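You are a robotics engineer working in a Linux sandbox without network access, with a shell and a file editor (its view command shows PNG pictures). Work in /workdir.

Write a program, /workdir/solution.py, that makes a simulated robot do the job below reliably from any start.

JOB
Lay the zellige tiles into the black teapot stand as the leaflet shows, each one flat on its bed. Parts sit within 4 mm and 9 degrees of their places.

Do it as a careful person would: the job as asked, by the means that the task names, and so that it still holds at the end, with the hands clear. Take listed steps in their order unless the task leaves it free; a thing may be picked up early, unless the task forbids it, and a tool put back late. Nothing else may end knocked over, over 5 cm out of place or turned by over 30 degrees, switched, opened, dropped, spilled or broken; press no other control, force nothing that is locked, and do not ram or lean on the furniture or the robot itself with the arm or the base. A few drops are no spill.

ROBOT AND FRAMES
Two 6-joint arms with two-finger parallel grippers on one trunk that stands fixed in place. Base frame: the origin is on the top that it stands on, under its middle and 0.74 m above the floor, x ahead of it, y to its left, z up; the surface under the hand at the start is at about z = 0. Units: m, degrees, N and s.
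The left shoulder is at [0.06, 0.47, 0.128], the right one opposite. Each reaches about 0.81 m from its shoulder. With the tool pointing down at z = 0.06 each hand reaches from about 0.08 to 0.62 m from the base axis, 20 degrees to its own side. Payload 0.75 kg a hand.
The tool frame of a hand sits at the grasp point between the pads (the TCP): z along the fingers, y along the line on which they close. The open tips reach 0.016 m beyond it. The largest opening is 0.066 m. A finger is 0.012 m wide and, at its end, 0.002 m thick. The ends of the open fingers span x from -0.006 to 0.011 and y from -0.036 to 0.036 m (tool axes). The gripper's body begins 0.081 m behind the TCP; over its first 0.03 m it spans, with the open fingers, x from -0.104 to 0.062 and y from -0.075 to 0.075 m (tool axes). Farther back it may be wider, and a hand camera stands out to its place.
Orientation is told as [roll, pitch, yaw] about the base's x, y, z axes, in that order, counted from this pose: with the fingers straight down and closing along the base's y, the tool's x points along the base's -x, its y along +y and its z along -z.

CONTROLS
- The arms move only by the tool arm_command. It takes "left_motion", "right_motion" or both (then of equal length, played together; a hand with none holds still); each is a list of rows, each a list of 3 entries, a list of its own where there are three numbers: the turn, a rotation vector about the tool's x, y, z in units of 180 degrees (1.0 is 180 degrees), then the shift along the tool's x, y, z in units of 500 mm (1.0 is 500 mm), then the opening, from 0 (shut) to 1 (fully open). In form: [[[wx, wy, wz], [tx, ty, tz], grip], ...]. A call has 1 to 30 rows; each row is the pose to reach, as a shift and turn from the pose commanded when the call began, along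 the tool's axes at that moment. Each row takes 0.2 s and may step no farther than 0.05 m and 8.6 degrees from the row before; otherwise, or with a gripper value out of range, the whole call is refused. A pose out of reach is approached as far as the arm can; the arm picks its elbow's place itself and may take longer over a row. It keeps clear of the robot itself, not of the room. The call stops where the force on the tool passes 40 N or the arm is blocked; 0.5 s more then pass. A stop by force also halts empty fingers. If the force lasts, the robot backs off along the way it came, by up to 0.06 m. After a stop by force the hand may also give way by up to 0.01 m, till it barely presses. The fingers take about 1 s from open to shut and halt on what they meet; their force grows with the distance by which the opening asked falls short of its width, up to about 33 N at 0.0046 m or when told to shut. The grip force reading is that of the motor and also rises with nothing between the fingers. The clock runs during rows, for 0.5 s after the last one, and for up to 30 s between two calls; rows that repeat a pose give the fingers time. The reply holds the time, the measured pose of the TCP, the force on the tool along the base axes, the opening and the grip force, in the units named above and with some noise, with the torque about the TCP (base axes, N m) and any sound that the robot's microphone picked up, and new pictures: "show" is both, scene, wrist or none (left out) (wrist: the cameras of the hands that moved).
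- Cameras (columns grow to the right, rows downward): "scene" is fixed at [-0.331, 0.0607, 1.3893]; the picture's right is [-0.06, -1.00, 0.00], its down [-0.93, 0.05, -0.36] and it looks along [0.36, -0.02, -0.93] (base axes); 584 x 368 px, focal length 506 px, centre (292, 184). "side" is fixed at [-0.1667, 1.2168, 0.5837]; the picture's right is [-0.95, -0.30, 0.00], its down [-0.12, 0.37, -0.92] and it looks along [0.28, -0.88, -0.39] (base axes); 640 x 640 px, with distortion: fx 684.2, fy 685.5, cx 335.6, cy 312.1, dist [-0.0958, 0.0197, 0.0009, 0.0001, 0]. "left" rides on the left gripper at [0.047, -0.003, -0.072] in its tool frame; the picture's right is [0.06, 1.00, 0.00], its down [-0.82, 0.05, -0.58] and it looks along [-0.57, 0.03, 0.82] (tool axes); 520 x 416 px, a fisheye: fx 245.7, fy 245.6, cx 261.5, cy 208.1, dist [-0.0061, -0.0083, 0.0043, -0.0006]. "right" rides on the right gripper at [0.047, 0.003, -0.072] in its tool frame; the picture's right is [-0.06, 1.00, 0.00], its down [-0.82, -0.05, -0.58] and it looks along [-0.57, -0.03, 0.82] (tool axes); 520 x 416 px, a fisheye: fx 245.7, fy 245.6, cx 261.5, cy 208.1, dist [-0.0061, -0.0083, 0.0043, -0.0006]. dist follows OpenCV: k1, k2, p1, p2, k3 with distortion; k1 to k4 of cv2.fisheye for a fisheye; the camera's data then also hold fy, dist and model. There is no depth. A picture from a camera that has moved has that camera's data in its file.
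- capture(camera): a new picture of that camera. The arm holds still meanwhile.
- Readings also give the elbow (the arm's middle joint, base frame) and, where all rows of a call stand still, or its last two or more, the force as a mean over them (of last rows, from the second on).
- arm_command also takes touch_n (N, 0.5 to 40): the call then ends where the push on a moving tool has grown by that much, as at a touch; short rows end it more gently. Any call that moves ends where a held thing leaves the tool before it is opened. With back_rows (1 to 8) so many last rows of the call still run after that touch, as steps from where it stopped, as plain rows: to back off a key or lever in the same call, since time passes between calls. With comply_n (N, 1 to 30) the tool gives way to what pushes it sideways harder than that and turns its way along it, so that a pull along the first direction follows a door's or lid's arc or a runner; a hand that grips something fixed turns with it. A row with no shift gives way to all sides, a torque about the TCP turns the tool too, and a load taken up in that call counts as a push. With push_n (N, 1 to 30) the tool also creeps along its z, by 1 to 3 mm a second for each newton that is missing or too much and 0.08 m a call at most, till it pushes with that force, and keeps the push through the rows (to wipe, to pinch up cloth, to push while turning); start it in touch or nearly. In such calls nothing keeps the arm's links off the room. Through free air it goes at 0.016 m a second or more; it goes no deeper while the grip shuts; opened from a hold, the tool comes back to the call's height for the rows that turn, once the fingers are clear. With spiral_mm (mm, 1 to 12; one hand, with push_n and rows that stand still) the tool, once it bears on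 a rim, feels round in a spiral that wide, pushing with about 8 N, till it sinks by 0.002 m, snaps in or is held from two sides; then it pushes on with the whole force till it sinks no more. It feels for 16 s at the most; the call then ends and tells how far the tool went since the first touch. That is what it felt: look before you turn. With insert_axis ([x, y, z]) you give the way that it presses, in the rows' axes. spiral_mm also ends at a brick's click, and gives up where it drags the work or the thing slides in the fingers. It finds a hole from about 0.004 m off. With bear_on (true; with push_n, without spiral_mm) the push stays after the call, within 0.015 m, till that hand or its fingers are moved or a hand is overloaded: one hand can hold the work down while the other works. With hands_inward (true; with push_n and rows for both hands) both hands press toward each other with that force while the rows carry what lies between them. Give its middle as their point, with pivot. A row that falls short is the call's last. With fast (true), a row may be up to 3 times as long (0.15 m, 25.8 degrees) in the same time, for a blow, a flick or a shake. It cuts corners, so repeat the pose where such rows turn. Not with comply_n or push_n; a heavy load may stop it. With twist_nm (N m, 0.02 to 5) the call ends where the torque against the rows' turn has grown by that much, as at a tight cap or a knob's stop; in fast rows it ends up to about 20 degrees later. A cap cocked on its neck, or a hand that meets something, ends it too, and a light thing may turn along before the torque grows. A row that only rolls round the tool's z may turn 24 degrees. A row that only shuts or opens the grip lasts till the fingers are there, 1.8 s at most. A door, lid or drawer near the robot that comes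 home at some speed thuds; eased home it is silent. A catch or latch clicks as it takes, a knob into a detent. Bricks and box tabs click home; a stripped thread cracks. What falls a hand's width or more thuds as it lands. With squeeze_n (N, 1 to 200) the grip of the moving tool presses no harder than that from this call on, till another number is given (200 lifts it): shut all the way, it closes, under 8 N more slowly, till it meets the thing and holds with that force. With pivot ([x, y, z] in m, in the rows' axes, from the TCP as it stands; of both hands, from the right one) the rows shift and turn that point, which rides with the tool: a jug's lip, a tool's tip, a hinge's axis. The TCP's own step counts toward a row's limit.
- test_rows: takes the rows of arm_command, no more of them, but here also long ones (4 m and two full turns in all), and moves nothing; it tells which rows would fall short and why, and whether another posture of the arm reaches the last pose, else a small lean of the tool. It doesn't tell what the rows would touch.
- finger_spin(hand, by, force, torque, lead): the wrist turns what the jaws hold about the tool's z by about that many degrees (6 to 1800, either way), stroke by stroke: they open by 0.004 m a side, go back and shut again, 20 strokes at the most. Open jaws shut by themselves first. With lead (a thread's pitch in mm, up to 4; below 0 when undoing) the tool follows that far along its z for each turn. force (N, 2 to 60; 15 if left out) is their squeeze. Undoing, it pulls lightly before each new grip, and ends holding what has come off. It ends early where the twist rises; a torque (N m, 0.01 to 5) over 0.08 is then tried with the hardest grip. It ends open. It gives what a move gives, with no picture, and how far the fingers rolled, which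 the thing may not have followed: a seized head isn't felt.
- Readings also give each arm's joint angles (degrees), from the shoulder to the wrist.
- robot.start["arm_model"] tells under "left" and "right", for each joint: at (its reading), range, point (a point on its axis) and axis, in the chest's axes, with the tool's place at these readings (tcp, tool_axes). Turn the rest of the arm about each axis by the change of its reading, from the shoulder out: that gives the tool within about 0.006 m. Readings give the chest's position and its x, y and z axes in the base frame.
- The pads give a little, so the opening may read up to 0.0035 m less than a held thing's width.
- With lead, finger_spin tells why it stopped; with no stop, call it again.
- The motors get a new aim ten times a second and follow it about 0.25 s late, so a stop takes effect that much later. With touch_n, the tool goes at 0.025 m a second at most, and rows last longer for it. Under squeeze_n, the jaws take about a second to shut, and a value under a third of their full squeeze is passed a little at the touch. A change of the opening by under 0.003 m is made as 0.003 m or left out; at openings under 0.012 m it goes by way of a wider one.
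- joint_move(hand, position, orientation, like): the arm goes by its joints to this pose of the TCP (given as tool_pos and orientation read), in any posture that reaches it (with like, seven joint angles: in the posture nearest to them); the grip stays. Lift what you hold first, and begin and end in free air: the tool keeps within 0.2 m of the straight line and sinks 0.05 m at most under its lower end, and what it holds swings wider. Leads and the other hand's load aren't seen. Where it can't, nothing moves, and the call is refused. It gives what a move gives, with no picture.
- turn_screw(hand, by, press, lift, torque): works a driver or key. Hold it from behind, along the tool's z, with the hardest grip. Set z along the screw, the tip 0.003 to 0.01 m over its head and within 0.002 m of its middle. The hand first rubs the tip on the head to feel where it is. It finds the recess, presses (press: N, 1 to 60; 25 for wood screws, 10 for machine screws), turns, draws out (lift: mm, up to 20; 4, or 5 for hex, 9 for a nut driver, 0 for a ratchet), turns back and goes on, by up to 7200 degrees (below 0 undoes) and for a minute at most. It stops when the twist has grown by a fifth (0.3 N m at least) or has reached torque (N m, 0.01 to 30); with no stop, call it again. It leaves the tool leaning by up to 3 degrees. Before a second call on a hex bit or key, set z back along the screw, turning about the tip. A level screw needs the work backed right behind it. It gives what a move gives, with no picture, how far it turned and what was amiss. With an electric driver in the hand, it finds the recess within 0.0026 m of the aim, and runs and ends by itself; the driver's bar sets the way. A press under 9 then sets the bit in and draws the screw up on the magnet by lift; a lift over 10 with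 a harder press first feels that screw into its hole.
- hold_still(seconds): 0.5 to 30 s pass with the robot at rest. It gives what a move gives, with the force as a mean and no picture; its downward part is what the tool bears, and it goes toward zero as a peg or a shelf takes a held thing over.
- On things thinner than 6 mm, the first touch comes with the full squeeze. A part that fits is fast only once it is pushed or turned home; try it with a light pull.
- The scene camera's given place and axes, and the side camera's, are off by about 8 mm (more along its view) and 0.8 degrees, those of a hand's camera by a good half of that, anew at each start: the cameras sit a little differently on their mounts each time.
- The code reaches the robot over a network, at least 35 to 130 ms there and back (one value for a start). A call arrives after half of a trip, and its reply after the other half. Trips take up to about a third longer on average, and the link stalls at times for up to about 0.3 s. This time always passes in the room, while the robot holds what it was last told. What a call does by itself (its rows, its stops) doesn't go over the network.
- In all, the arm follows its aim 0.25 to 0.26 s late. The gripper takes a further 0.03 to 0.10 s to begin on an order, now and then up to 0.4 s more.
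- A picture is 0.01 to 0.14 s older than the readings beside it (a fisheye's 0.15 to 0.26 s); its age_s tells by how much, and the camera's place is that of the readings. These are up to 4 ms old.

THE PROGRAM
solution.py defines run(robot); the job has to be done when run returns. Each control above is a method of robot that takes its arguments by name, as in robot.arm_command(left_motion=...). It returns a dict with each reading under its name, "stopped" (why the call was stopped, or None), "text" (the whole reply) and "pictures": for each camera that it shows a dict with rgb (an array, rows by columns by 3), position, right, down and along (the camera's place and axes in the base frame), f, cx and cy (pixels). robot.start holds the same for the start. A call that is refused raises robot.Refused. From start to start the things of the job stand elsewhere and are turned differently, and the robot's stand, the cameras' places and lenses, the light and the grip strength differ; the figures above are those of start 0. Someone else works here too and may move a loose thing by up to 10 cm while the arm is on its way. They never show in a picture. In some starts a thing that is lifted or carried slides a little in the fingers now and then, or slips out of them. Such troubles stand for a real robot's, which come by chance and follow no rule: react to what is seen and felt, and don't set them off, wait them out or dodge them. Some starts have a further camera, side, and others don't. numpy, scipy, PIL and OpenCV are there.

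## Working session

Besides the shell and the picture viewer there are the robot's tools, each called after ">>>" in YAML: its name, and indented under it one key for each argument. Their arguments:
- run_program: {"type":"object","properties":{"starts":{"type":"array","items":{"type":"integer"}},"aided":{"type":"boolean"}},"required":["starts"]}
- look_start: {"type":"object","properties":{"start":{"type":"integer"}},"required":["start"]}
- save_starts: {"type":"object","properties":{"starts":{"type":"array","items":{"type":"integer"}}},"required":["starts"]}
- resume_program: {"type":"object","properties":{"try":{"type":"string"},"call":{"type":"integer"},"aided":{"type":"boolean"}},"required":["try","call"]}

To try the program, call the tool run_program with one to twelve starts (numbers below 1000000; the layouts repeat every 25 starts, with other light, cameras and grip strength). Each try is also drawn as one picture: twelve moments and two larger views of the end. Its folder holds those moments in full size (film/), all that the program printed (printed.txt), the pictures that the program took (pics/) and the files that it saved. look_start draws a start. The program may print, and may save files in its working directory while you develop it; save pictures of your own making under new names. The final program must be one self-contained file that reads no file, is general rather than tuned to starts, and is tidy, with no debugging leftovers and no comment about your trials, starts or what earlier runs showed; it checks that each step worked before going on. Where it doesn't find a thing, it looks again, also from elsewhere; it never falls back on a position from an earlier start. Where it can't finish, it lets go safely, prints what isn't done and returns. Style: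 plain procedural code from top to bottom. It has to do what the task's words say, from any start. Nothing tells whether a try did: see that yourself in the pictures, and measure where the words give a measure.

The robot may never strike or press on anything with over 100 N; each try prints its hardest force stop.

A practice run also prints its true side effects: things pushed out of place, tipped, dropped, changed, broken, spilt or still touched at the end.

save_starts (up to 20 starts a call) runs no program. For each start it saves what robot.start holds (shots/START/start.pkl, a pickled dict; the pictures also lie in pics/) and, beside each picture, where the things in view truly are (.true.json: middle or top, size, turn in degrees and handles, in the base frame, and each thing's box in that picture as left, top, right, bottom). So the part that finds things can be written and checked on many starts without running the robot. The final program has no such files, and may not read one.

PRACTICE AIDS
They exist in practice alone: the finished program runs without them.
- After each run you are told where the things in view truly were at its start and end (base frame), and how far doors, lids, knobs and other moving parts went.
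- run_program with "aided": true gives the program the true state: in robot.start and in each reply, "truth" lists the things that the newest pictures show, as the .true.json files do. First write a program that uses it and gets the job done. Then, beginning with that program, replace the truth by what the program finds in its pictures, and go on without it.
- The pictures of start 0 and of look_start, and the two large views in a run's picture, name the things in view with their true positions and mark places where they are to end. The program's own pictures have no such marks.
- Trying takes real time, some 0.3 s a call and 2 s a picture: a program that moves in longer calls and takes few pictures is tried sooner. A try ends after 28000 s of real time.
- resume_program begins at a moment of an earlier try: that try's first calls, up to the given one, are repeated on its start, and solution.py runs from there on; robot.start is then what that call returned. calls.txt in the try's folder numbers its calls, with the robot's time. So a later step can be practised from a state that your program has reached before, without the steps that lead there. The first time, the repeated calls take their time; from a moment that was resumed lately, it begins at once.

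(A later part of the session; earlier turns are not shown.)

```bash
cd /workdir/dev; cat p3_arms.py p4_moves.py
```

```text
# ---------------------------------------------------------------- the arms

SHOULDERS = {"left": np.array([0.06, 0.47, 0.128]), "right": np.array([0.06, -0.47, 0.128])}
UPPER_ARM, FOREARM, HAND, ELBOW_SET = 0.306, 0.300, 0.1997, 11.2 * DEG
LOWEST, HIGHEST = np.array([[-165, -60, 23, -60, 10, -168], [165, 77, 160, 60, 121, 168]]) * DEG
LEAST_LAG, MOST_LAG = np.array([[-0.4, -0.1, -0.1, -0.1, -0.25, -0.5], [0.4, 2.4, 1.5, 0.1, 0.25, 0.5]]) * DEG
FULL_OPENING = 0.066
DOWN = np.diag([-1.0, 1.0, -1.0, 1.0])
FLANGE = np.array([[0.0, 0, 1], [0, 1, 0], [-1, 0, 0]])


class Setback(Exception):
    """A step did not work out as planned."""


def spin(axis, angle):
    R, i, j = np.eye(3), (axis + 1) % 3, (axis + 2) % 3
    R[i, i] = R[j, j] = np.cos(angle)
    R[j, i], R[i, j] = np.sin(angle), -np.sin(angle)
    return R


def forward(arm, q):
    """The tool's pose for the angles of waist, shoulder, elbow, forearm, wrist and tool."""
    upper = spin(2, q[0]) @ spin(1, q[1])
    fore = upper @ spin(1, q[2] - np.pi / 2)
    hand = fore @ spin(0, q[3]) @ spin(1, q[4]) @ spin(0, q[5])
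    T = np.eye(4)
    T[:3, :3] = hand @ FLANGE
    T[:3, 3] = arm.shoulder + UPPER_ARM * upper[:, 2] + FOREARM * fore[:, 0] + HAND * hand[:, 0]
    return T


def inverse(arm, T):
    wrist = T[:3, 3] - HAND * T[:3, 2] - arm.shoulder
    waist = np.arctan2(wrist[1], wrist[0])
    elbow = np.arccos(np.clip((wrist @ wrist - UPPER_ARM ** 2 - FOREARM ** 2) / (2 * UPPER_ARM * FOREARM), -1, 1))
    shoulder = np.arctan2(np.hypot(*wrist[:2]), wrist[2]) - np.arctan2(FOREARM * np.sin(elbow), UPPER_ARM + FOREARM * np.cos(elbow))
    M = (spin(2, waist) @ spin(1, shoulder + elbow - np.pi / 2)).T @ T[:3, :3] @ FLANGE.T
    return np.array([waist, shoulder, elbow, np.arctan2(M[1, 0], -M[2, 0]), np.arccos(np.clip(M[0, 0], -1, 1)),
                     np.arctan2(M[0, 1], M[0, 2])])


def tool_pose(arm):
    """Where the tool truly is: the motors' angles are off by offsets that have to be found."""
    return forward(arm, arm.q + arm.offsets)


def joints_for(arm, T):
    return inverse(arm, T) - arm.offsets


def in_range(arm, T):
    """Whether the joints reach a pose with the wrist well ahead of the waist's axis."""
    q = joints_for(arm, T)
    return np.all((q > LOWEST) & (q < HIGHEST)) and UPPER_ARM * np.sin(q[1]) + FOREARM * np.sin(q[1] + q[2]) > 55 * MM


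def tips_of(T):
    return apply(T, FINGERTIPS)


def pointing_down(x, y, z, yaw, pitch=0.0, lean=0.0):
    """The tool's pose with the fingertips at a point; a pitch tips the hand about the line on which they close."""
    return flat(x, y, z, yaw) @ frame(turn=(lean, 0, 0)) @ frame(turn=(0, pitch, 0)) @ DOWN @ frame(-FINGERTIPS)


def take_readings(arm, reply):
    turn = Rotation.from_euler("xyz", reply[arm.name + "_orientation"], degrees=True).as_rotvec()
    arm.q = inverse(arm, frame(reply[arm.name + "_tool_pos"], turn) @ DOWN)
    arm.opening, arm.reply = reply[arm.name + "_grip_width"], reply


def make_arm(robot, name):
    """An arm's state. A joint trails its aim by one lag while it rises and by another while it falls."""
    arm = SimpleNamespace(robot=robot, name=name, shoulder=SHOULDERS[name], side=np.sign(SHOULDERS[name][1]), offsets=np.zeros(6),
                          grip=1.0, load=None, task=None, lag_rising=np.array([-0.25, 0.5, 0.3, -0.05, -0.15, -0.3]) * DEG,
                          lag_falling=np.array([0.25, 1.5, 0.9, 0.05, 0.15, 0.3]) * DEG)
    take_readings(arm, robot.start)
    arm.mount = inv(tool_pose(arm)) @ given_pose(robot.start["pictures"][name])
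    return arm


def jump(arm, q):
    """Goes to these angles by the joints; from then on the commanded pose is known."""
    T = forward(arm, q)
    like = np.insert(q + (0, -ELBOW_SET, ELBOW_SET, 0, 0, 0), 2, 0) * (-arm.side, 1, 1, 1, -arm.side, 1, -arm.side)
    orientation = Rotation.from_matrix((T @ DOWN)[:3, :3]).as_euler("xyz", degrees=True)
    take_readings(arm, arm.robot.joint_move(hand=arm.name, position=T[:3, 3].tolist(), orientation=orientation.tolist(),
                                            like=(like / DEG).tolist()))
    arm.aim = q


def as_rows(arm, aims):
    rows, last = [], np.zeros(3)
    for q in aims:
        step = inv(forward(arm, arm.aim)) @ forward(arm, q)
        turn = turn_of(step) / np.pi
        last = min(turn, turn - 2 * turn / max(np.linalg.norm(turn), 0.5), key=lambda option: np.linalg.norm(option - last))
        rows.append([last.tolist(), (step[:3, 3] / 0.5).tolist(), float(arm.grip)])
    return {arm.name + "_motion": rows}


def falls_short(reply):
    return any("fall short" in key or "out of reach" in key for key in reply)


def play(arm, aims, **options):
    """Plays joint aims as rows, and learns the lags from where the joints come to rest."""
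    before = arm.q
    for first in range(0, len(aims), 30):
        part = aims[first:first + 30]
        take_readings(arm, arm.robot.arm_command(**as_rows(arm, part), **options))
        arm.aim = part[-1]
        if arm.reply["stopped"] or falls_short(arm.reply) or np.abs(arm.q - arm.aim).max() > 6 * DEG:
            arm.aim = arm.q - (arm.lag_rising + arm.lag_falling) / 2
            raise Setback(f"the {arm.name} arm did not get there: {arm.reply['stopped'] or 'out of reach'}")
    lag = np.clip(arm.q - arm.aim, LEAST_LAG, MOST_LAG)
    arm.lag_rising += 0.25 * (arm.q - before > 0.15 * DEG) * (lag - arm.lag_rising)
    arm.lag_falling += 0.25 * (before - arm.q > 0.15 * DEG) * (lag - arm.lag_falling)


def set_opening(arm, width):
    arm.grip = np.clip(width / FULL_OPENING, 0, 1)
    play(arm, [arm.aim] * 3)


def look(arm):
    play(arm, [arm.aim], show="wrist")
    view = make_view(arm.reply["pictures"][arm.name], tool_pose(arm) @ arm.mount)
    cover_fingers(view, tool_pose(arm), arm.opening)
    return view


def aim_for(arm, q):
    """The aim that brings the joints to these angles in spite of their friction, but never pushes hard."""
    allowance = np.array([0.4, 0.2, 0.3, 0.8, 0.8, 1.2]) * DEG
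    way, lag = q - arm.q, np.clip(arm.q - arm.aim, LEAST_LAG - allowance, MOST_LAG + allowance)
    return q - np.select([way > 1e-4, way < -1e-4], [np.minimum(lag, arm.lag_rising), np.maximum(lag, arm.lag_falling)], lag)


def is_allowed(arm, aims):
    """Asks the robot whether it would follow these aims."""
    picks = np.unique(np.linspace(0, len(aims) - 1, 30).round().astype(int))
    return not falls_short(arm.robot.test_rows(**as_rows(arm, [aims[i] for i in picks])))


def can_reach(arm, poses):
    return is_allowed(arm, [aim_for(arm, joints_for(arm, T)) for T in poses])


def rows_between(arm, a, b, step):
    A, B = forward(arm, a), forward(arm, b)
    swing = max(np.linalg.norm(B[:3, 3] - A[:3, 3]), 0.55 * np.abs(b - a)[:3].max()) / step
    turn = np.linalg.norm([abs(b - a)[[0, 3, 5]].sum(), (b - a)[[1, 2, 4]].sum()]) / (8 * DEG)
    return list(np.linspace(a, b, 1 + max(1, int(np.ceil(max(swing, turn)))))[1:])


def pose_error(T, goal):
    """How far the fingertips have to shift and the tool has to turn, in the base's axes."""
    return np.r_[tips_of(goal) - tips_of(T), turn_of(goal @ inv(T))]


def fine_joints(arm, goal):
    """Angles for a short way. Joints stick and then jump, so each stays put unless moving it pays."""
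    here = tool_pose(arm)
    scale = np.array([0.3 * MM, 0.3 * MM, 0.8 * MM, 0.7 * DEG, 0.7 * DEG, 0.4 * DEG])
    J = np.stack([pose_error(here, forward(arm, arm.q + arm.offsets + 1e-5 * e)) / 1e-5 / scale for e in np.eye(6)], 1)
    error = pose_error(here, goal) / scale
    options = []
    for used in itertools.product((0, 1), repeat=6):
        step = np.linalg.lstsq(J * used, error, rcond=None)[0] * used
        options.append((np.sum((error - J @ step) ** 2) + np.dot(used, (2.2, 1.5, 1.5, 2.0, 1.0, 1.2)), step))
    return arm.q + min(options, key=lambda option: option[0])[1]


def nudge(arm, goal):
    far = np.linalg.norm(pose_error(tool_pose(arm), goal)[:3]) > 15 * MM
    aims = rows_between(arm, arm.aim, aim_for(arm, joints_for(arm, goal) if far else fine_joints(arm, goal)), 10 * MM if far else 5 * MM)
    play(arm, aims + aims[-1:])


def is_near(T, goal, across, up):
    error = pose_error(T, goal)
    return np.hypot(*error[:2]) < across and abs(error[2]) < up and np.hypot(*error[3:5]) < 1.6 * DEG and abs(error[5]) < across / 0.04


def settle(arm, goal, across, up, nudges=12):
    """Nudges the tool until it is that near to the goal, with limits that widen a little each time; gives the error left."""
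    for slack in 1 + 0.06 * np.arange(nudges):
        if is_near(tool_pose(arm), goal, slack * across, slack * up):
            break
        nudge(arm, goal)
    error = pose_error(tool_pose(arm), goal)
    if np.hypot(*error[:2]) > across + 4 * MM or abs(error[2]) > up + 10 * MM or np.linalg.norm(error[3:]) > 8 * DEG:
        raise Setback(f"the {arm.name} hand does not get to its place")
    return error


# ---------------------------------------------------------------- keeping clear of the room

# Balls (x, y, z, radius) in the tool's frame: generous ones round the gripper, and those that the robot keeps off its own body.
GRIPPER = np.array([(-95, 0, -115, 40), (0, 55, -95, 35), (0, -55, -95, 35), (47, 0, -85, 27), (0, 0, -150, 45), (0, 0, -200, 45),
                    (0, 30, -50, 28), (0, -30, -50, 28), (0, 0, -10, 28)]) * MM
FINGER_BALLS = np.array([(-4, -1, -5, 11), (10, 11, -15, 6), (-19, 20, -46, 6)]) * MM
BODY_BALLS = np.array([(16, 65, -99, 14), (54, 0, -103, 19), (-82, 13, -92, 6), (0, 0, -200, 45)]) * MM
# Rounded blocks (x, y, front, half width, top, corner radius, lean to the rear): the arms' feet and columns, the mast's foot and pole.
FIXTURES = np.array([(60, y, *block) for y in (470, -470) for block in ((110, 104, 106, 90, 0), (50, 50, 170, 40, 0))]
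                    + [(0, 0, 52, 48, 63, 43, 0), (0, 0, 46, 12, 900, 12, 330)]) * MM
CRUISE_Z = 58 * MM


def room_from_robot(T, opening):
    balls = np.concatenate([FINGER_BALLS + (0, opening / 2, 0, 0), BODY_BALLS])
    balls = np.concatenate([balls, balls * (1, -1, 1, 1)])
    x, y, z = apply(T, balls[:, :3]).T[..., None]
    middle_x, middle_y, front, half, top, corner, lean = FIXTURES.T
    beside = np.hypot(np.maximum(x + lean * z - middle_x - front + corner, 0), np.maximum(np.abs(y - middle_y) - half + corner, 0)) - corner
    distance = np.hypot(np.maximum(beside, 0), np.maximum(z - top, 0)) + np.minimum(np.maximum(beside, z - top), 0)
    return np.min(distance.min(1) - balls[:, 3])


def room_from_things(world, T):
    """The gripper's room from the leaflet, and its body's from what lies on the table."""
    centres, radii = apply(T, GRIPPER[:, :3]), GRIPPER[:, 3]
    x, y, z = apply(inv(world.leaflet), centres).T
    beyond = np.c_[z * np.sin(LEAFLET_LEAN) - x * np.cos(LEAFLET_LEAN), np.abs(y) - LEAFLET_WIDTH / 2, z - LEAFLET_HEIGHT * np.cos(LEAFLET_LEAN)]
    drums = np.array([(0, 0, 9, 3 * MM), (*world.stand[:2, 3], STAND_RADIUS, TOP_Z)] + [(*tile.pose[:2, 3], 35 * MM, 20 * MM) for tile in world.loose])
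    beside, above = np.linalg.norm(centres[:4, None, :2] - drums[:, :2], axis=-1) - drums[:, 2], centres[:4, 2:] - drums[:, 3]
    body = np.hypot(np.maximum(beside, 0), np.maximum(above, 0)).min(1) - radii[:4]
    return min(np.min(np.linalg.norm(np.maximum(beyond, 0), axis=1) - radii), 2 * body.min())


def clearance(world, T, opening=FULL_OPENING):
    """The room that the gripper has; below zero it is too near to something."""
    return min(room_from_things(world, T), room_from_robot(T, opening) + 6 * MM)


def travel(world, arm, goal):
    """Swings the hand to a pose above the things on the table, drawn in on the way where it would come close to something."""
    def drawn_in(q):
        T = forward(arm, q + arm.offsets)
        middle = joints_for(arm, pointing_down(*(arm.shoulder[:2] + (0.3, 0)), max(tips_of(T)[2], CRUISE_Z), 0))
        return np.r_[q[0], middle[1:5], q[5]]

    def risk(aims):
        poses = [forward(arm, q + arm.offsets) for q in [first, *aims]]
        rooms = np.array([(room_from_things(world, T), tips_of(T)[2] - CRUISE_Z + 14 * MM) for T in poses])
        if np.any(rooms.min(0) < np.minimum(rooms[[0, -1]].min(0), 10 * MM) - 4 * MM):
            return np.inf
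        return sum(0.01 + max(0, 1 - clearance(world, T, arm.grip * FULL_OPENING) / (25 * MM)) ** 3 for T in poses)

    first, last = arm.aim, aim_for(arm, joints_for(arm, goal))
    if len(rows_between(arm, first, last, 36 * MM)) > 30:
        travel(world, arm, forward(arm, drawn_in((first + last) / 2) + arm.offsets))
        first = arm.aim
    vias = ([], [drawn_in(first)], [drawn_in(last)], [drawn_in((first + last) / 2)], [drawn_in(first), drawn_in(last)])
    routes = [[q for a, b in zip([first, *via], [*via, last]) for q in rows_between(arm, a, b, 36 * MM)] for via in vias]
    for cost, aims in sorted(((risk(aims), aims) for aims in routes), key=lambda option: option[0]):
        if cost < np.inf and is_allowed(arm, aims):
            return play(arm, aims)
    raise Setback(f"the {arm.name} arm has no clear way")


def rise(arm, height=CRUISE_Z):
    """Lifts the hand straight up until the fingertips are at least that high."""
    here = tool_pose(arm)
    if tips_of(here)[2] < height - 4 * MM:
        nudge(arm, shifted(here, z=height - tips_of(here)[2]))


def resting_pose(arm):
    return pointing_down(0.3, 0.46 * arm.side, 0.24, 0)


def call_up(world, arm):
    """Sends the other arm to rest, so that this one has the table to itself."""
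    for other in world.arms:
        if other is not arm and gap(tool_pose(other), resting_pose(other)) > 30 * MM:
            rise(other)
            travel(world, other, resting_pose(other))


def safely(world, arm, T):
    """The pose, drawn toward the shoulder as far as it takes for the arm to get there safely."""
    bearing = np.arctan2(*(T[:2, 3] - arm.shoulder[:2])[::-1])
    for pull in [*np.arange(0, 0.4, 0.02), *np.arange(0, -0.2, -0.02)]:
        pose = shifted(T, *polar(-pull, bearing))
        if in_range(arm, shifted(pose, z=10 * MM)) and clearance(world, pose) > 30 * MM:
            return pose
    return resting_pose(arm)


def facing(world, arm, target, height, turn, pitch=0.0):
    """A pose from which the hand's camera faces a point on the table."""
    yaw = np.arctan2(*(target - arm.shoulder[:2])[::-1]) + turn
    place = target - polar((height + 0.06) * np.tan(40 * DEG - pitch) - 0.044, yaw)
    return safely(world, arm, pointing_down(*place, height, yaw, pitch))
```

```bash
cd /workdir/dev; cat p5_setup.py p6_tiles.py p7_plan.py p8_check.py
```

```text
# ---------------------------------------------------------------- finding the stand, and the arms' errors from it

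RIM_MARKS = np.concatenate([at_height(polar(r, np.arange(8) * EIGHTH), RIM_Z) for r in (0.06, 0.1)])
# Height of the fingertips, turn and pitch of the hand for the looks at the stand.
STAND_LOOKS = [(0.2, 0, 0), (0.1, 60, 0), (0.16, -60, 10), (0.24, 0, -15), (0.08, -10, 0), (0.12, -100, -10)]


def find_mounts(world):
    for arm in world.arms:
        fits = []
        for shift in ((0, 0, 0), (0.03, -0.05 * arm.side, -0.05), (0.04, 0.05 * arm.side, -0.1)):
            jump(arm, joints_for(arm, shifted(resting_pose(arm), *shift)))
            set_opening(arm, FULL_OPENING)
            look(arm)
            fits.append(find_mount(arm.reply["pictures"][arm.name], arm.mount, arm.opening))
            if fits[-1][1] > 0.85:
                break
        arm.mount = max(fits, key=lambda fit: fit[1])[0]


def fit_offsets(world, sightings):
    """The joints' offsets and the stand's place that explain all sightings; gives each one's miss in pixels."""
    def misses(x):
        stand = start @ flat(x[12], x[13], 0, x[14])
        result = []
        for arm, q, view, seen_at in sightings:
            camera = forward(arm, q + (x[:6] if arm is world.arms[0] else x[6:12])) @ arm.mount
            pixels = project(view, apply(seen_at, RIM_MARKS))
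            result.append((project(view, apply(view.pose @ inv(camera) @ stand, RIM_MARKS)) - pixels)[is_clear(view, pixels)].ravel())
        return result

    start, spread = world.stand, np.r_[[3 * DEG] * 12, 0.05, 0.05, 1]
    x = least_squares(lambda x: np.concatenate(misses(x) + [x / spread]), np.r_[world.arms[0].offsets, world.arms[1].offsets, 0, 0, 0],
                      loss="soft_l1", x_scale=0.01).x
    world.arms[0].offsets, world.arms[1].offsets, world.stand = x[:6], x[6:12], start @ flat(x[12], x[13], 0, x[14])
    return [np.sqrt(np.mean(miss ** 2)) for miss in misses(x)]


def calibrate(world):
    """Looks at the empty stand from several sides with each hand; tells whether all looks agree."""
    sightings, misses = [], [np.inf]
    for arm in world.arms:
        call_up(world, arm)
        for height, turn, pitch in STAND_LOOKS:
            travel(world, arm, facing(world, arm, world.stand[:2, 3], height, turn * DEG * arm.side, pitch * DEG))
            view = look(arm)
            rough, _ = seek_stand(view, world.stand[:2, 3], (0.12, 0.12))
            fit = lock_on_stand(view, rough, [])
            if fit.share < 0.6 or fit.count < 150:
                continue
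            if not sightings:
                world.stand = level(fit.pose, 0)
            eighths = round((yaw_of(world.stand) - yaw_of(fit.pose)) / EIGHTH)
            sightings.append((arm, arm.q, view, fit.pose @ flat(0, 0, 0, eighths * EIGHTH)))
            misses = fit_offsets(world, sightings)
    while max(misses) > 2 and len(sightings) > 9:
        del sightings[np.argmax(misses)]
        misses = fit_offsets(world, sightings)
    return max(misses) < 2.5 and all(sum(sighting[0] is arm for sighting in sightings) >= 3 for arm in world.arms)


def set_up(robot):
    """Finds the cameras' mounts, the leaflet, the stand and the joints' offsets."""
    world = SimpleNamespace(robot=robot, arms=[make_arm(robot, name) for name in SHOULDERS], laid={}, loose=[], failed=[], mishap=None)
    find_mounts(world)
    for _ in range(4):
        for arm in world.arms:
            jump(arm, joints_for(arm, resting_pose(arm)))
        picture = robot.capture(camera="scene")["pictures"]["scene"]
        view = make_view(picture, given_pose(picture))
        world.stand, _ = seek_stand(view, (0.3, 0), (0.18, 0.28))
        world.leaflet, seen_from_above = seek_leaflet(view), world.stand
        if calibrate(world):
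            error = world.stand[:2, 3] - seen_from_above[:2, 3]
            world.leaflet = shifted(world.leaflet, *error * (np.linalg.norm(error) < 45 * MM))
            world.stand = flat(*world.stand[:2, 3], 0, wrap(yaw_of(world.stand), EIGHTH))
            return world
    raise Setback("the teapot stand could not be located")

# ---------------------------------------------------------------- finding the loose tiles

CELL = 1.5 * MM
# Where the fingertips go for a survey (x, y on the arm's own side) and the way the camera faces; the later rounds are for what is missing.
SURVEYS = [[(0.28, 0.1, -90), (0.28, 0.31, -90), (0.28, 0.52, -90)],
           [(0.4, 0.25, 0), (0.14, 0.2, -160), (0.42, 0.5, 20), (0.22, 0.56, 150), (0.25, 0.0, -60)]]


def glazes(rgb, seen):
    """Which cells of a map have the colour of each kind of tile, which are bright as with glare, and which show wood."""
    r, g, b = np.moveaxis(np.log(rgb + 8), -1, 0)
    usual = np.median(rgb[seen & (b - r <= np.percentile((b - r)[seen], 60))], 0)
    filled = np.where((seen & (rgb[..., 0] > 0.45 * usual[0]))[..., None], rgb, usual).astype(np.uint8)
    wood = np.log(cv2.resize(cv2.medianBlur(filled[::4, ::4].copy(), 15), rgb.shape[1::-1]) + 8.0)
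    more_r, more_g, more_b = np.moveaxis(np.log(rgb + 8) - wood, -1, 0)
    greener, paler = more_g - (more_r + more_b) / 2, more_b - more_r
    masks = {"star": (greener > 0.11) & (paler < -0.1) & (more_r > 0),
             "blue": (b - g > 0.1) & (more_b > -0.3),
             "green": (greener > 0.11) & (paler > 0.3) & (more_g > -0.6)}
    masks["white"] = (more_b > 0.42) & (paler > 0.12) & ~masks["blue"] & ~masks["green"]
    return {kind: mask & seen for kind, mask in masks.items()}, (more_g > 0.27) & seen, (np.abs(paler) < 0.22) & (np.abs(greener) < 0.12) & seen


def stencil(kind, yaw, side_shift):
    """Plus where a map shows a tile's glaze, top and side, and minus in a band around that."""
    inside = np.zeros((57, 57), np.uint8)
    outline = outline_at(kind, flat(0, 0, 0, yaw))
    for share in (-0.5, 0, 0.5):
        cv2.fillPoly(inside, [np.round(((outline + share * side_shift) / CELL + 28) * 8).astype(np.int32)], 1, shift=3)
    band = cv2.dilate(inside, cv2.getStructuringElement(cv2.MORPH_ELLIPSE, (7, 7))) - inside
    return ((inside - 1.0 * band) / inside.sum()).astype(np.float32)


def fit_tile(view, kind, pose, spread, reaches):
    return fit_pose([view], lambda _, eye: tile_edges(kind, eye), pose, spread, reaches)


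def fit_lying(view, kind, pose, slack, height_slack=1.5 * MM):
    """Fits a tile that lies flat, from a pose that may be off by the slack."""
    reach = max(slack * view.focal[0] / np.linalg.norm(pose[:3, 3] - view.pose[:3, 3]), 2.5)
    return fit_tile(view, kind, pose, [2 * slack, 2 * slack, height_slack, 0.5 * DEG, 0.5 * DEG, 10 * DEG], np.geomspace(reach, 1.5, 4))


def spot_tiles(view, z, centre, half, allowed):
    """The tiles that lie with their tops at a height, in a window and there only where allowed(places) says so."""
    rgb, seen, places = top_view(view, centre, (half, half), CELL, z)
    masks, bright, wood = glazes(rgb, seen)
    eye, tiles, open_ground = view.pose[:3, 3], [], allowed(places)
    for kind, coloured in masks.items():
        area = cv2.contourArea((OUTLINE[kind] / CELL).astype(np.float32))
        mask = coloured if kind == "white" else coloured | bright & (cv2.dilate(np.uint8(coloured), np.ones((25, 25))) > 0)
        votes = np.pad(np.float32(2.0 * mask - seen), 60)
        _, labels, boxes, middles = cv2.connectedComponentsWithStats(np.uint8(mask & open_ground))
        for (left, top, width, height, size), middle, colour in zip(boxes, middles, np.bincount(labels[coloured & open_ground])):
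            if colour < 0.2 * area or not 0.5 * area < size < 4 * area:
                continue
            side_shift = (eye[:2] - places[int(middle[1]), int(middle[0])]) * GLAZE / (eye[2] - z)
            window = votes[top + 32:top + height + 88, left + 32:left + width + 88].copy()
            yaws = np.arange(0, SYMMETRY[kind], 7.5 * DEG)
            stencils = [stencil(kind, yaw, side_shift) for yaw in yaws]
            for _ in range(int(size / area / 1.8) + 1):
                scores = np.array([cv2.matchTemplate(window, s, cv2.TM_CCORR) for s in stencils])
                turn, row, col = np.unravel_index(np.argmax(scores), scores.shape)
                window[row:row + 57, col:col + 57][stencils[turn] > 0] = -1
                if scores.max() < 0.7:
                    break
                place = places[top + row, left + col] - side_shift / 2
                flips = (0, np.pi) if SYMMETRY[kind] > np.pi else (0,)
                fit = best_fit(fit_lying(view, kind, flat(*place, z, yaws[turn] + flip), 3 * MM) for flip in flips)
                around = np.abs(np.linalg.norm(places[::3, ::3] - place, axis=-1) - 40 * MM) < 5 * MM
                if fit.share > 0.55 and fit.count > 30 and wood[::3, ::3][around].sum() > 0.3 * seen[::3, ::3][around].sum():
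                    tiles.append(SimpleNamespace(kind=kind, pose=fit.pose, seen_from=np.linalg.norm(fit.pose[:3, 3] - eye)))
    return tiles


def cover_leaflet(world, view):
    half = LEAFLET_WIDTH / 2 + 10 * MM
    cover(view, apply(world.leaflet, leaflet_points([half, half, -half, -half], [0, LEAFLET_HEIGHT, LEAFLET_HEIGHT, 0])), 1)


def note_tiles(world, view):
    """Brings the list of loose tiles up to date with a picture."""
    def in_reach(places):
        near = np.linalg.norm(places - eye[:2], axis=-1) < 1.15 * eye[2]
        beside_stand = np.linalg.norm(places - world.stand[:2, 3], axis=-1) > STAND_RADIUS
        return near & beside_stand & (np.abs(places[..., 0] - 0.27) < 0.45) & (np.abs(places[..., 1]) < 0.78)

    eye = view.pose[:3, 3]
    cover_leaflet(world, view)
    found = [tile for tile in spot_tiles(view, THICK, eye[:2], 1.2 * eye[2], in_reach)
             if np.linalg.norm(outline_at(tile.kind, tile.pose) - world.stand[:2, 3], axis=1).min() > STAND_RADIUS + 4 * MM]
    for tile in found:
        same = [old for old in world.loose if gap(old.pose, tile.pose) < (25 if old.kind == tile.kind else 12) * MM]
        if all(tile.seen_from < 1.3 * old.seen_from for old in same):
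            world.loose = [old for old in world.loose if not any(old is other for other in same)] + [tile]
    return found

# ---------------------------------------------------------------- choosing tile, arm, grip and slot

# Slots by kind, in the stand's frame: distance from the middle and direction.
SLOTS = {"star": [(0.0, 0.0)],
         "blue": [(47.3 * MM, (0.5 + k) * EIGHTH) for k in (0, 2, 4, 6)],
         "green": [(47.3 * MM, (0.5 + k) * EIGHTH) for k in (1, 3, 5, 7)],
         "white": [(58.5 * MM, k * EIGHTH) for k in range(8)]}
# Grips as (turn of the hand, width, place along the tile, depth below its top). The fingers take the star by two notches and
# the others by two parallel sides; a diamond high up, because its neighbours leave no room for a finger.
PETAL_GRIPS = [(yaw, 21.9 * MM, -2 * MM, 9 * MM) for yaw in (0, np.pi)]
GRIPS = {"star": [((k + 0.5) * EIGHTH, 49.7 * MM, 0, 10 * MM) for k in range(8)], "blue": PETAL_GRIPS, "green": PETAL_GRIPS,
         "white": [(k * EIGHTH / 2, 19.8 * MM, 0, 6 * MM) for k in (1, -1, 7, -7)]}
# Grips by the two ends, which only serve to fetch a tile out of a tight spot.
END_GRIPS = {kind: [(yaw, np.ptp(outline[:, 0]), 0, 9 * MM) for yaw in (np.pi / 2, -np.pi / 2) if kind != "star"] for kind, outline in OUTLINE.items()}
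TILTS = sorted(itertools.product(np.array([0, -10, 10, -22, 22, -32, 32]) * DEG, np.array([0, -10, 10, -20, 20]) * DEG), key=np.linalg.norm)
HOVER, FINGER_ROOM, RELEASE_ROOM, DETOUR = 42 * MM, 7.5 * MM, 6 * MM, 7


def slot_pose(slot, outward=0.0, bottom=BED_Z):
    return flat(*polar(slot[0] + outward, slot[1]), bottom + THICK, slot[1])


def grip_pose(grip, pitch=0.0, lean=0.0):
    """The tool's pose in the frame of the tile that it takes."""
    yaw, _, along, depth = grip
    x, y = polar(-depth / 2 * np.tan(pitch), yaw)
    return pointing_down(along + x, y, 3 * MM * abs(np.sin(pitch)) - depth, yaw, pitch, lean)


def strain(world, arm, T, width):
    """How awkward it is for the arm to work at a pose and just above it; infinite where it cannot."""
    above = shifted(T, z=HOVER if tips_of(T)[2] < THICK else 30 * MM)
    if not (in_range(arm, above) and in_range(arm, T)):
        return np.inf
    opening, q = min(width + 2 * FINGER_ROOM, FULL_OPENING), joints_for(arm, above)
    room = min(clearance(world, T, opening), clearance(world, above, opening))
    if room < 0:
        return np.inf
    failures = sum(6 * np.exp(-np.sum(turn_of(inv(T) @ old) ** 2) / (15 * DEG) ** 2)
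                   for other, old in world.failed if other is arm and np.linalg.norm(tips_of(old) - tips_of(T)) < 15 * MM)
    return failures + 12 * max(0, 1 - room / (24 * MM)) ** 2 + max(0, 1.5 - q[2] / (25 * DEG)) + 0.4 * (q[5] / np.pi) ** 2


def crowding(world, tile, T, width):
    """How much the stand and the other tiles are in the way of the open fingers."""
    reach = width / 2 + FINGER_ROOM + 3.5 * MM
    fingers = apply(T, [FINGERTIPS + (x, y, 0) for x in (-5 * MM, 5 * MM) for y in (-reach, reach)])
    rooms = [-cv2.pointPolygonTest(np.float32(OUTLINE[other.kind]), tuple(point[:2]), True)
             for other in world.loose if other is not tile and gap(other.pose, T) < 0.1 for point in apply(inv(other.pose), fingers)]
    rooms += list(np.linalg.norm(fingers[:, :2] - world.stand[:2, 3], axis=1) - STAND_RADIUS - 5 * MM)
    return 8 * np.clip(1 - min(rooms) / (6 * MM), 0, 3)


def best_slot(world, arm, kind, in_tile, width):
    """The free slot that the arm serves best with the tool at this pose in the tile's frame: strain, slot, and the tile's turn in it."""
    return min((strain(world, arm, world.stand @ slot_pose(slot) @ flat(0, 0, 0, turn) @ in_tile, width), slot, turn)
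               for slot in SLOTS[kind] if slot not in world.laid for turn in np.arange(0, 2 * np.pi - 0.01, SYMMETRY[kind]))


def slant_of(in_tile):
    """How far the tool is from pointing straight down at a tile's top."""
    return np.pi - tilt_of(in_tile)


def release_pose(load, limit):
    """The tool's pose, at the origin, for letting go of a tile on the table as near to flat as a limit on the tool's slant allows."""
    in_tile = inv(load.pose)
    axis = np.cross(in_tile[:3, 2], (0, 0, -1))
    T = frame(turn=max(slant_of(in_tile) - limit, 0) * axis / (np.linalg.norm(axis) + 1e-9)) @ in_tile
    corners = apply(T @ load.pose, corners_of(load.kind))
    fingers = apply(T, finger_points(load.width + 2 * RELEASE_ROOM))
    return shifted(T, *-corners.mean(0)[:2], -min(corners[:, 2].min(), fingers[:, 2].min() - 2 * MM))


def best_stopover(world, arm, release):
    """The tool's pose at a free place on the table from which one of the arms can take the held tile on to a slot."""
    kind, turned = arm.load.kind, yaw_of(release @ arm.load.pose)
    onward = [(other, grip, min(best_slot(world, other, kind, grip_pose(grip), grip[1])[0], 20)) for other in world.arms for grip in GRIPS[kind][:4]]
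    best = (np.inf, None)
    for x, y in itertools.product(np.arange(0.08, 0.52, 0.03), np.arange(-0.54, 0.55, 0.03)):
        place = flat(x, y, THICK, 0)
        room = min([gap(place, world.stand) - 0.085] + [gap(place, tile.pose) for tile in world.loose])
        for yaw in np.arange(8) * EIGHTH:
            T, pose = flat(x, y, 0, yaw) @ release, flat(x, y, THICK, yaw + turned)
            cost = 40 * max(0, 0.085 - room) + gap(place, tool_pose(arm)) + gap(place, world.stand) + 15 * slant_of(release) * abs(x - 0.32)
            if room > 62 * MM and cost < best[0]:
                cost += strain(world, arm, T, arm.load.width)
                if cost < best[0]:
                    cost += min(last + min(strain(world, other, pose @ grip_pose(grip), grip[1]), 20) for other, grip, last in onward)
                    best = min(best, (cost, T), key=lambda option: option[0])
    return best[1]


def plan(world, kind):
    """The easiest next tile of a kind, with the arm and the grip to take it by, and whether it can go straight to a slot."""
    best = None
    for (pitch, lean), arm, grip in itertools.product(TILTS, world.arms, GRIPS[kind] + END_GRIPS[kind]):
        by_ends, in_tile, onward = grip not in GRIPS[kind], grip_pose(grip, pitch, lean), None
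        for tile in (tile for tile in world.loose if tile.kind == kind and not (by_ends and lean)):
            cost = 8 * abs(pitch) + 25 * abs(lean) + 3 * by_ends + gap(tool_pose(arm), tile.pose)
            if best is None or cost < best.cost:
                cost += strain(world, arm, tile.pose @ in_tile, grip[1])
            if cost < (best.cost if best else np.inf):
                if onward is None and (by_ends or lean or abs(pitch) > 12 * DEG):
                    onward = DETOUR
                elif onward is None:
                    onward = min(best_slot(world, arm, kind, in_tile, grip[1])[0] + 6 * abs(pitch), DETOUR)
                cost += onward + crowding(world, tile, tile.pose @ in_tile, grip[1])
                if best is None or cost < best.cost:
                    best = SimpleNamespace(cost=cost, arm=arm, tile=tile, width=grip[1], depth=grip[3], in_tile=in_tile,
                                           upright=grip_pose(grip, pitch), direct=onward < DETOUR)
    return best

# ---------------------------------------------------------------- checking the mosaic

def see_stand(world, view, expected, slack):
    """The stand's pose in a picture, when it is within the slack of where it is expected."""
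    spread = [2 * slack, 2 * slack, 1.5 * MM, 0.7 * DEG, 0.7 * DEG, 2 * DEG]
    fit = fit_stand(view, list(world.laid.values()), expected, spread, np.geomspace(slack / (0.5 * MM), 1.5, 5))
    if fit.share < 0.4 or fit.count < 60:
        raise Setback("the stand is not where it was")
    return fit.pose


def from_stand(view, stand):
    """A copy of the view with its camera told in the stand's frame."""
    return SimpleNamespace(**{**vars(view), "pose": inv(stand) @ view.pose})


def fit_among(views, others, kind, pose, spread, reaches):
    """Fits a tile on the stand by those of its edges that the rim and the other tiles leave in sight."""
    def edges_at(pose, eye):
        edges = tile_edges(kind, eye)
        return edges[in_sight(heights, apply(pose, edges[:, :3] + 0.7 * MM * edges[:, 6:9]) + (0, 0, 0.5 * MM), apply(pose, eye))]

    heights = height_map(others)
    return fit_pose(views, edges_at, pose, spread, reaches)


def is_seated(world, views, kind, slot):
    """Whether the tile lies flat on the bed in its slot."""
    others = [tile for other, tile in world.laid.items() if other != slot]
    spread = [2.5 * MM, 2.5 * MM, 0.7 * MM * len(views), 1 * DEG * len(views), 1 * DEG * len(views), 4 * DEG]
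    fit = fit_among(views, others, kind, slot_pose(slot), spread, (5, 3.5, 2.5, 1.5))
    error = twist_of(inv(slot_pose(slot)) @ fit.pose)
    return fit.share > 0.55 and np.hypot(*error[:2]) < 3.8 * MM and error[2] < 2.5 * MM and tilt_of(fit.pose) < 5 * DEG and abs(error[5]) < 8 * DEG


def look_at_stand(world, arm, turn):
    """A picture from above the stand, told in the stand's frame; finds the stand anew if it has been moved."""
    for height in (0.13, 0.25):
        bearing = np.arctan2(*(world.stand[:2, 3] - arm.shoulder[:2])[::-1]) + turn
        travel(world, arm, safely(world, arm, pointing_down(*world.stand[:2, 3], height, bearing)))
        view = look(arm)
        if arm.load:
            view = covered_by_tile(view, arm.load.kind, tool_pose(arm) @ arm.load.pose)
        rough, _ = seek_stand(view, world.stand[:2, 3], (0.15, 0.15))
        laid = list(world.laid.values())
        fit = fit_stand(view, laid, world.stand, [10 * MM] * 3 + [2 * DEG] * 3, (9, 6, 4, 2.5, 1.5))
        if fit.share < 0.45:
            fit = lock_on_stand(view, rough @ flat(0, 0, 0, yaw_of(world.stand)), laid)
        if fit.share > 0.45 and fit.count > 100:
            if gap(fit.pose, world.stand) > 5 * MM or abs(yaw_of(inv(world.stand) @ fit.pose)) > 3 * DEG:
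                world.stand = level(fit.pose, 0)
            return from_stand(view, fit.pose)
    raise Setback("the stand could not be found again")


def inspect(world):
    """Looks at the mosaic from three sides and strikes from the list of laid tiles those that are not seated."""
    arm = min(world.arms, key=lambda arm: np.linalg.norm(world.stand[:2, 3] - arm.shoulder[:2]))
    call_up(world, arm)
    rise(arm)
    arm.grip = 1.0
    views = [look_at_stand(world, arm, turn * DEG) for turn in (-110, 0, 110)]
    for slot in [slot for slot, (kind, _) in world.laid.items() if not is_seated(world, views, kind, slot)]:
        del world.laid[slot]
        world.mishap = (world.stand @ slot_pose(slot))[:2, 3]
```

```bash
cd /workdir/dev; cat p8_stray.py p8_work.py
```

```text
# ---------------------------------------------------------------- finding a tile that has fallen

# How much greener, paler and brighter than the wood each material looks from above, and by how much these vary (as logarithms).
LOOKS = {"wood": (0, 0, 0, 0.025, 0.09, 0.3), "rim": (-0.04, 0.55, -0.4, 0.025, 0.1, 0.3), "bed": (-0.02, 0.48, -0.2, 0.03, 0.1, 0.3),
         "clay": (-0.03, -0.05, 0.1, 0.03, 0.12, 0.25), "star": (0.33, -0.67, 0.27, 0.1, 0.22, 0.25),
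         "blue": (-0.13, 1.28, -0.28, 0.045, 0.27, 0.25), "green": (0.41, 0.86, 0.05, 0.11, 0.18, 0.27),
         "white": (-0.01, 0.5, 0.6, 0.025, 0.09, 0.2)}
MATERIALS = list(LOOKS)
PIVOT = np.array([0, 0, -GLAZE / 2])


def surface(kind, step):
    """Points all over a tile, with their normals times the area that each stands for."""
    points, normals = along_outline(OUTLINE[kind], step, step / 2)
    side = cv2.arcLength(np.float32(OUTLINE[kind]), True) / len(points)
    grid = np.array(list(itertools.product(np.arange(-10, 11) * step, np.arange(-9.5, 10) * step)))
    face = grid[[cv2.pointPolygonTest(np.float32(OUTLINE[kind]), tuple(point), False) > 0 for point in grid]]
    parts = [(at_height(points, -depth * MM), normals * side * height * MM) for depth, height in ((1.5, 3), (4.5, 3), (8.5, 5), (13.5, 5))]
    parts += [(at_height(face, z), at_height(0 * face, up * step ** 2)) for z, up in ((0, 1), (-THICK, -1))]
    return [np.concatenate(part) for part in zip(*parts)]


def draw_known(world, eye, places):
    """The height and the material of the stand and the known tiles, as the eye sees them against a map of the table."""
    disc, recess = (apply(world.stand, at_height(outline, 0))[:, :2] for outline in (polar(STAND_RADIUS, np.arange(60) * 6 * DEG), RECESS))
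    solids = [([disc, recess], 0, RIM_Z, "rim"), ([recess], BED_Z, BED_Z, "bed")]
    for kind, pose in [(kind, world.stand @ pose) for kind, pose in world.laid.values()] + [(tile.kind, tile.pose) for tile in world.loose]:
        outline, top = outline_at(kind, pose), pose[2, 3]
        solids += [([outline], top - THICK, top - GLAZE, "clay"), ([outline], top - GLAZE, top, kind)]
    layers = [(z, outlines, material) for outlines, low, high, material in solids for z in np.linspace(low, high, 1 + round((high - low) / MM))]
    canvas, cell = np.zeros(places.shape, np.float32), places[0, 1, 0] - places[0, 0, 0]
    for z, outlines, material in sorted(layers, key=lambda layer: layer[0]):
        cells = [(on_table(eye, at_height(outline, z)) - places[0, 0]) / cell for outline in outlines]
        cv2.fillPoly(canvas, [np.round(8 * corners).astype(np.int32) for corners in cells], (z, MATERIALS.index(material)), shift=3)
    return canvas[..., 0], canvas[..., 1]


def relief(world, centre):
    """The height of the stand and the known tiles round a place, at 1 mm a cell."""
    across = np.arange(-90, 91) * MM
    eye, places = np.r_[centre[:2], 1000], np.stack(np.meshgrid(across, across), -1) + centre[:2]
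    return SimpleNamespace(eye=eye, corner=places[0, 0], cell=MM, heights=draw_known(world, eye, places)[0])


def on_table(eye, points):
    return eye[:2] + (points[..., :2] - eye[:2]) * eye[2] / (eye[2] - points[..., 2:])


def weigh(world, view, kind, centre, half, cell):
    """Maps of how much better than the known things a tile explains a picture: by its glaze or its clay, lit or in the shade."""
    def likeness(material, shade):
        mean = np.multiply(LOOKS[material][:3], (1 - 0.28 * shade, 1 - 0.28 * shade, 1)) - (0, 0, 0.68 * shade)
        spread = np.multiply(LOOKS[material][3:], (1, 1 + 0.4 * shade, 1 + 0.3 * shade))
        return -3.5 * np.log1p(np.sum(((colour - mean) / spread) ** 2, -1) / 4) - np.log(spread.prod())

    eye = view.pose[:3, 3]
    rgb, seen, places = top_view(view, centre, (half, half), cell, 0)
    heights, materials = draw_known(world, eye, places)
    colour = np.log((rgb + 8) / (np.median(rgb[seen & (materials == 0)], 0) + 8)) @ np.array([(-0.5, -1, 0), (1, 0, 1), (-0.5, 1, 0)])
    nearby = np.ones((2 * round(2.5 * MM / cell) + 1,) * 2)
    known = np.max([np.where(cv2.dilate(np.uint8(materials == i), nearby), likeness(material, shade), -np.inf)
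                    for i, material in enumerate(MATERIALS) for shade in (0, 1)], 0)
    maps = np.array([np.clip((likeness(material, shade) - known) / 3, -1, 1) * seen for material in (kind, "clay") for shade in (0, 1)], np.float32)
    return SimpleNamespace(eye=eye, corner=places[0, 0], cell=cell, maps=maps, heights=heights, seen=seen)


def map_cells(evidence, points):
    cells = np.clip((on_table(evidence.eye, points) - evidence.corner) / evidence.cell + 0.5, 0, len(evidence.heights) - 1).astype(int)
    return cells[..., 1], cells[..., 0]


def support(evidences, ground, model, turns, places):
    """For poses of a tile: the area of the pictures that speaks for each, and which share of its glaze they show."""
    points, areas = (np.einsum("nij,pj->npi", turns.as_matrix(), part) for part in (model[0] - PIVOT, model[1]))
    points += places[:, None]
    is_glaze = model[0][:, 2] > -GLAZE
    layer = np.where(is_glaze, 0, 2) + (areas[..., 2] < 0.5 * np.linalg.norm(model[1], axis=1))
    gains, in_view = 0, 0
    for evidence in evidences:
        cells, way = map_cells(evidence, points), evidence.eye - places
        shown = np.maximum(np.einsum("npi,ni->np", areas, way / np.linalg.norm(way, axis=1, keepdims=True)), 0)
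        shown *= (points[..., 2] > evidence.heights[cells] - 1.5 * MM) * evidence.seen[cells]
        gains, in_view = gains + shown * evidence.maps[(layer, *cells)], in_view + shown
    buried = (points[..., 2] < ground.heights[map_cells(ground, points)] - 2.5 * MM) @ np.linalg.norm(model[1], axis=1)
    off_a_face = np.abs(wrap(np.arccos(np.clip(turns.as_matrix()[:, 2, 2], -1, 1)), np.pi / 2))
    return gains.sum(1) * (1 - 0.25 * np.minimum(off_a_face, 20 * DEG)) - 3 * buried, gains @ is_glaze / (in_view @ is_glaze + 1e-4)


def suspects(evidences, centre, half):
    """Places at which the pictures agree on glaze that no known tile accounts for, the likeliest first."""
    across = np.arange(-half, half, 3 * MM)
    places = np.stack(np.meshgrid(across + centre[0], across + centre[1], np.arange(3, 52, 4) * MM), -1)
    votes = sum(cv2.GaussianBlur(np.maximum(evidence.maps[:2].max(0), 0), (0, 0), 3 * MM / evidence.cell)[map_cells(evidence, places)] ** 0.5
                for evidence in evidences)
    while True:
        place = places[np.unravel_index(np.argmax(votes), votes.shape)]
        votes[np.linalg.norm(places[..., :2] - place[:2], axis=-1) < 30 * MM] = 0
        yield place


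def fit_stray(world, evidences, kind, place):
    """Seeks a tile's pose near a place, however it may lie, by random trials that narrow down."""
    random, model, ground = np.random.default_rng(0), surface(kind, 4 * MM), relief(world, place)
    ground.heights = cv2.erode(ground.heights, np.ones((5, 5)))
    turns = Rotation.concatenate([Rotation.random(1500, random), Rotation.from_rotvec(random.uniform(0, (0, 0, 2 * np.pi), (300, 3)))])
    places = place + random.normal(0, 4 * MM, (len(turns), 3))
    flips = Rotation.from_rotvec(np.pi * np.eye(20, 3))
    scores, shares = support(evidences, ground, model, turns, places)
    leaders = np.argsort(-scores)
    for size, kept in zip(np.geomspace(1, 0.1, 24), np.geomspace(40, 3, 24).astype(int)):
        brood = 600 // kept
        parents, varied = np.repeat(leaders[:kept], brood), np.arange(kept * brood) % brood > 0
        steps = random.normal(0, size, (len(parents), 6)) * (random.random((len(parents), 6)) < 0.6) * varied[:, None]
        flip = flips[np.where(varied, random.integers(0, len(flips), len(parents)), -1)]
        turns, places = turns[parents] * flip * Rotation.from_rotvec(15 * DEG * steps[:, :3]), places[parents] + 3.5 * MM * steps[:, 3:]
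        scores, shares = support(evidences, ground, model, turns, places)
        leaders = np.arange(kept) * brood + scores.reshape(kept, brood).argmax(1)
        leaders = leaders[np.argsort(-scores[leaders])]
    best = leaders[0]
    return SimpleNamespace(kind=kind, pose=frame(places[best], turns[best].as_rotvec()) @ frame(-PIVOT), score=scores[best], share=shares[best])

# ---------------------------------------------------------------- taking and laying a tile

def forget(world, tile):
    world.loose = [other for other in world.loose if other is not tile]


def is_holding(arm, width):
    return -5 * MM < arm.opening - width < 2.5 * MM


def close_on(world, job, goal):
    """Lowers the open fingers round the tile, shuts them and lifts it."""
    arm = job.arm
    settle(arm, shifted(goal, z=job.depth + 4 * MM), 2.5 * MM, 4.5 * MM)
    settle(arm, goal, 1.8 * MM, 0.7 * MM, 8)
    set_opening(arm, 0)
    if not is_holding(arm, job.width):
        raise Setback(f"the fingers did not close on the {job.tile.kind} tile")
    # The pads centre and square the tile, but leave the errors along them.
    error = twist_of(frame(-FINGERTIPS) @ inv(tool_pose(arm)) @ goal @ frame(FINGERTIPS)) * (1, 0, 1, 0, 1, 0)
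    held = frame(FINGERTIPS) @ frame(error[:3], error[3:]) @ frame(-FINGERTIPS) @ inv(job.upright)
    arm.load = SimpleNamespace(kind=job.tile.kind, width=job.width, gripped=held, pose=held)
    rise(arm, max(CRUISE_Z, tips_of(goal)[2] + 25 * MM))


def take(world, job):
    """Takes a tile from the table; tells whether it lay as expected."""
    arm, kind = job.arm, job.tile.kind
    call_up(world, arm)
    rise(arm)
    arm.task = job.tile.pose @ job.in_tile
    arm.grip = min((job.width + 2 * FINGER_ROOM) / FULL_OPENING, 1)
    travel(world, arm, shifted(arm.task, z=HOVER))
    forget(world, job.tile)
    found = note_tiles(world, look(arm))
    tile = next((tile for tile in found if tile.kind == kind and gap(tile.pose, job.tile.pose) < 15 * MM), None)
    if tile is None:
        raise Setback(f"the {kind} tile is not where it was")
    turn = wrap(yaw_of(tile.pose) - yaw_of(job.tile.pose), SYMMETRY[kind])
    if abs(turn) > 12 * DEG:
        return False
    pose = flat(*tile.pose[:3, 3], yaw_of(job.tile.pose) + turn)
    goal = pose @ job.in_tile
    if not can_reach(arm, [shifted(goal, z=20 * MM), goal] + [shifted(goal, *polar(2.5 * MM, k * np.pi / 2), -4 * MM) for k in range(4)]):
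        world.failed.append((arm, arm.task))
        return False
    settle(arm, shifted(goal, z=job.depth + 8 * MM), 2.5 * MM, 3 * MM)
    fit = fit_lying(look(arm), kind, pose, 2.5 * MM, 0.7 * MM)
    if fit.share < 0.45:
        raise Setback(f"the {kind} tile could not be made out")
    forget(world, tile)
    close_on(world, job, level(fit.pose, fit.pose[2, 3]) @ job.in_tile)
    return True


def see_held(view, arm):
    """Brings the tile's pose in the hand up to date, for it may have slid down."""
    load, tool = arm.load, tool_pose(arm)
    if not is_holding(arm, load.width):
        raise Setback(f"the {load.kind} tile left the fingers")
    options = []
    for sink in np.arange(-1, 5) * 1.5 * MM:
        start = shifted(tool @ load.gripped, z=-sink)
        fit = fit_tile(view, load.kind, start, [2 * MM, 2 * MM, 0.1 * MM, 0.7 * DEG, 0.7 * DEG, 2 * DEG], (5, 3.5, 2.5, 1.5))
        along = (fit.pose[:3, 3] - start[:3, 3]) @ tool[:3, 0]
        options.append((fit.count * np.exp(-(along / (3 * MM)) ** 2) * (0.78 if sink else 1), fit))
    fit = max(options, key=lambda option: option[0])[1]
    if fit.share < 0.4:
        raise Setback(f"the {load.kind} tile sits badly in the fingers")
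    load.pose = inv(tool) @ fit.pose


def let_go(arm, margin):
    set_opening(arm, arm.load.width + 2 * margin)
    arm.load = None
    nudge(arm, tool_pose(arm) @ frame((0, 0, -12 * MM)))
    rise(arm)


def put_down(world, arm):
    """Sets the held tile down on a free part of the table, as near to flat as the hand can."""
    load = arm.load
    steepest = np.clip(slant_of(inv(load.pose)) - 15 * DEG, 38 * DEG, 50 * DEG)
    for limit in np.repeat(np.arange(steepest, 0, -5 * DEG), 2):
        arm.task = goal = best_stopover(world, arm, release_pose(load, limit))
        if goal is not None:
            travel(world, arm, shifted(goal, z=HOVER + 6 * MM))
            if can_reach(arm, [shifted(goal, z=20 * MM), shifted(goal, z=-3 * MM)]):
                break
            world.failed.append((arm, goal))
    else:
        raise Setback(f"there is no room to put the {load.kind} tile down")
    settle(arm, shifted(goal, z=10 * MM), 6 * MM, 3 * MM, 4)
    settle(arm, shifted(goal, z=0.5 * MM), 6 * MM, 1.2 * MM, 4)
    if load.gripped is None or tilt_of(goal @ load.pose) > 5 * DEG:
        world.mishap = tips_of(goal)[:2]
    else:
        world.loose.append(SimpleNamespace(kind=load.kind, pose=level(tool_pose(arm) @ load.pose, THICK), seen_from=1))
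    let_go(arm, RELEASE_ROOM)


def lay(world, arm):
    """Lowers the held tile over the rim, slides it in between its neighbours, and lets it down on the bed."""
    def goal(bottom, outward=0.0, aside=0.0):
        return stand @ slot_pose(slot, outward, bottom) @ flat(0, aside, 0, turn) @ inv(load.pose)

    def look_again(slack):
        view = look(arm)
        see_held(view, arm)
        return see_stand(world, covered_by_tile(view, load.kind, tool_pose(arm) @ load.pose), stand, slack)

    load, stand = arm.load, world.stand
    cost, slot, turn = best_slot(world, arm, load.kind, inv(load.pose), load.width)
    if cost == np.inf:
        return put_down(world, arm)
    entry = {"star": 0, "white": 8 * MM}.get(load.kind, 5 * MM)
    arm.task = goal(BED_Z)
    travel(world, arm, goal(48 * MM, entry))
    stand = look_again(6 * MM)
    settle(arm, goal(39 * MM, entry), 2 * MM, 2.5 * MM)
    settle(arm, goal(29.7 * MM, entry), 2 * MM, 1.5 * MM, 8)
    stand = look_again(2.5 * MM)
    settle(arm, goal(29.3 * MM), 1.2 * MM, 1.5 * MM, 6)
    for outward, aside in np.array([(0, 0), (-1.2, 0), (-0.6, 1.2), (-0.6, -1.2), (1.2, 0)]) * MM:
        stand = look_again(2 * MM)
        settle(arm, goal(28.7 * MM, outward, aside), 0.7 * MM, 1.5 * MM, 8)
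        if load.kind == "white":
            # The diamond falls the last bit, since the inner finger has to stay above the petals.
            lowest_tip = min(apply(inv(stand) @ goal(0), [TIP_FRONT, TIP_REAR])[:, 2])
            stops = [(max(TOP_Z + 1.2 * MM - lowest_tip, BED_Z + 0.7 * MM), 0.9 * MM)]
        else:
            stops = [(22.5 * MM, 2 * MM), (BED_Z + 0.7 * MM, 0.9 * MM)]
        if all(settle(arm, goal(bottom, outward, aside), 1.5 * MM, up, 3)[2] > -2.7 * MM for bottom, up in stops):
            break
        settle(arm, goal(29.3 * MM), 2 * MM, 1.5 * MM, 4)
    else:
        raise Setback(f"the {load.kind} tile does not go down into its slot")
    let_go(arm, 6 * MM if load.kind == "star" else 3 * MM)
    arm.grip = 1.0
    view = look(arm)
    world.laid[slot] = (load.kind, slot_pose(slot))
    if not is_seated(world, [from_stand(view, see_stand(world, view, stand, 3 * MM))], load.kind, slot):
        raise Setback(f"the {load.kind} tile does not seem to be seated")
```

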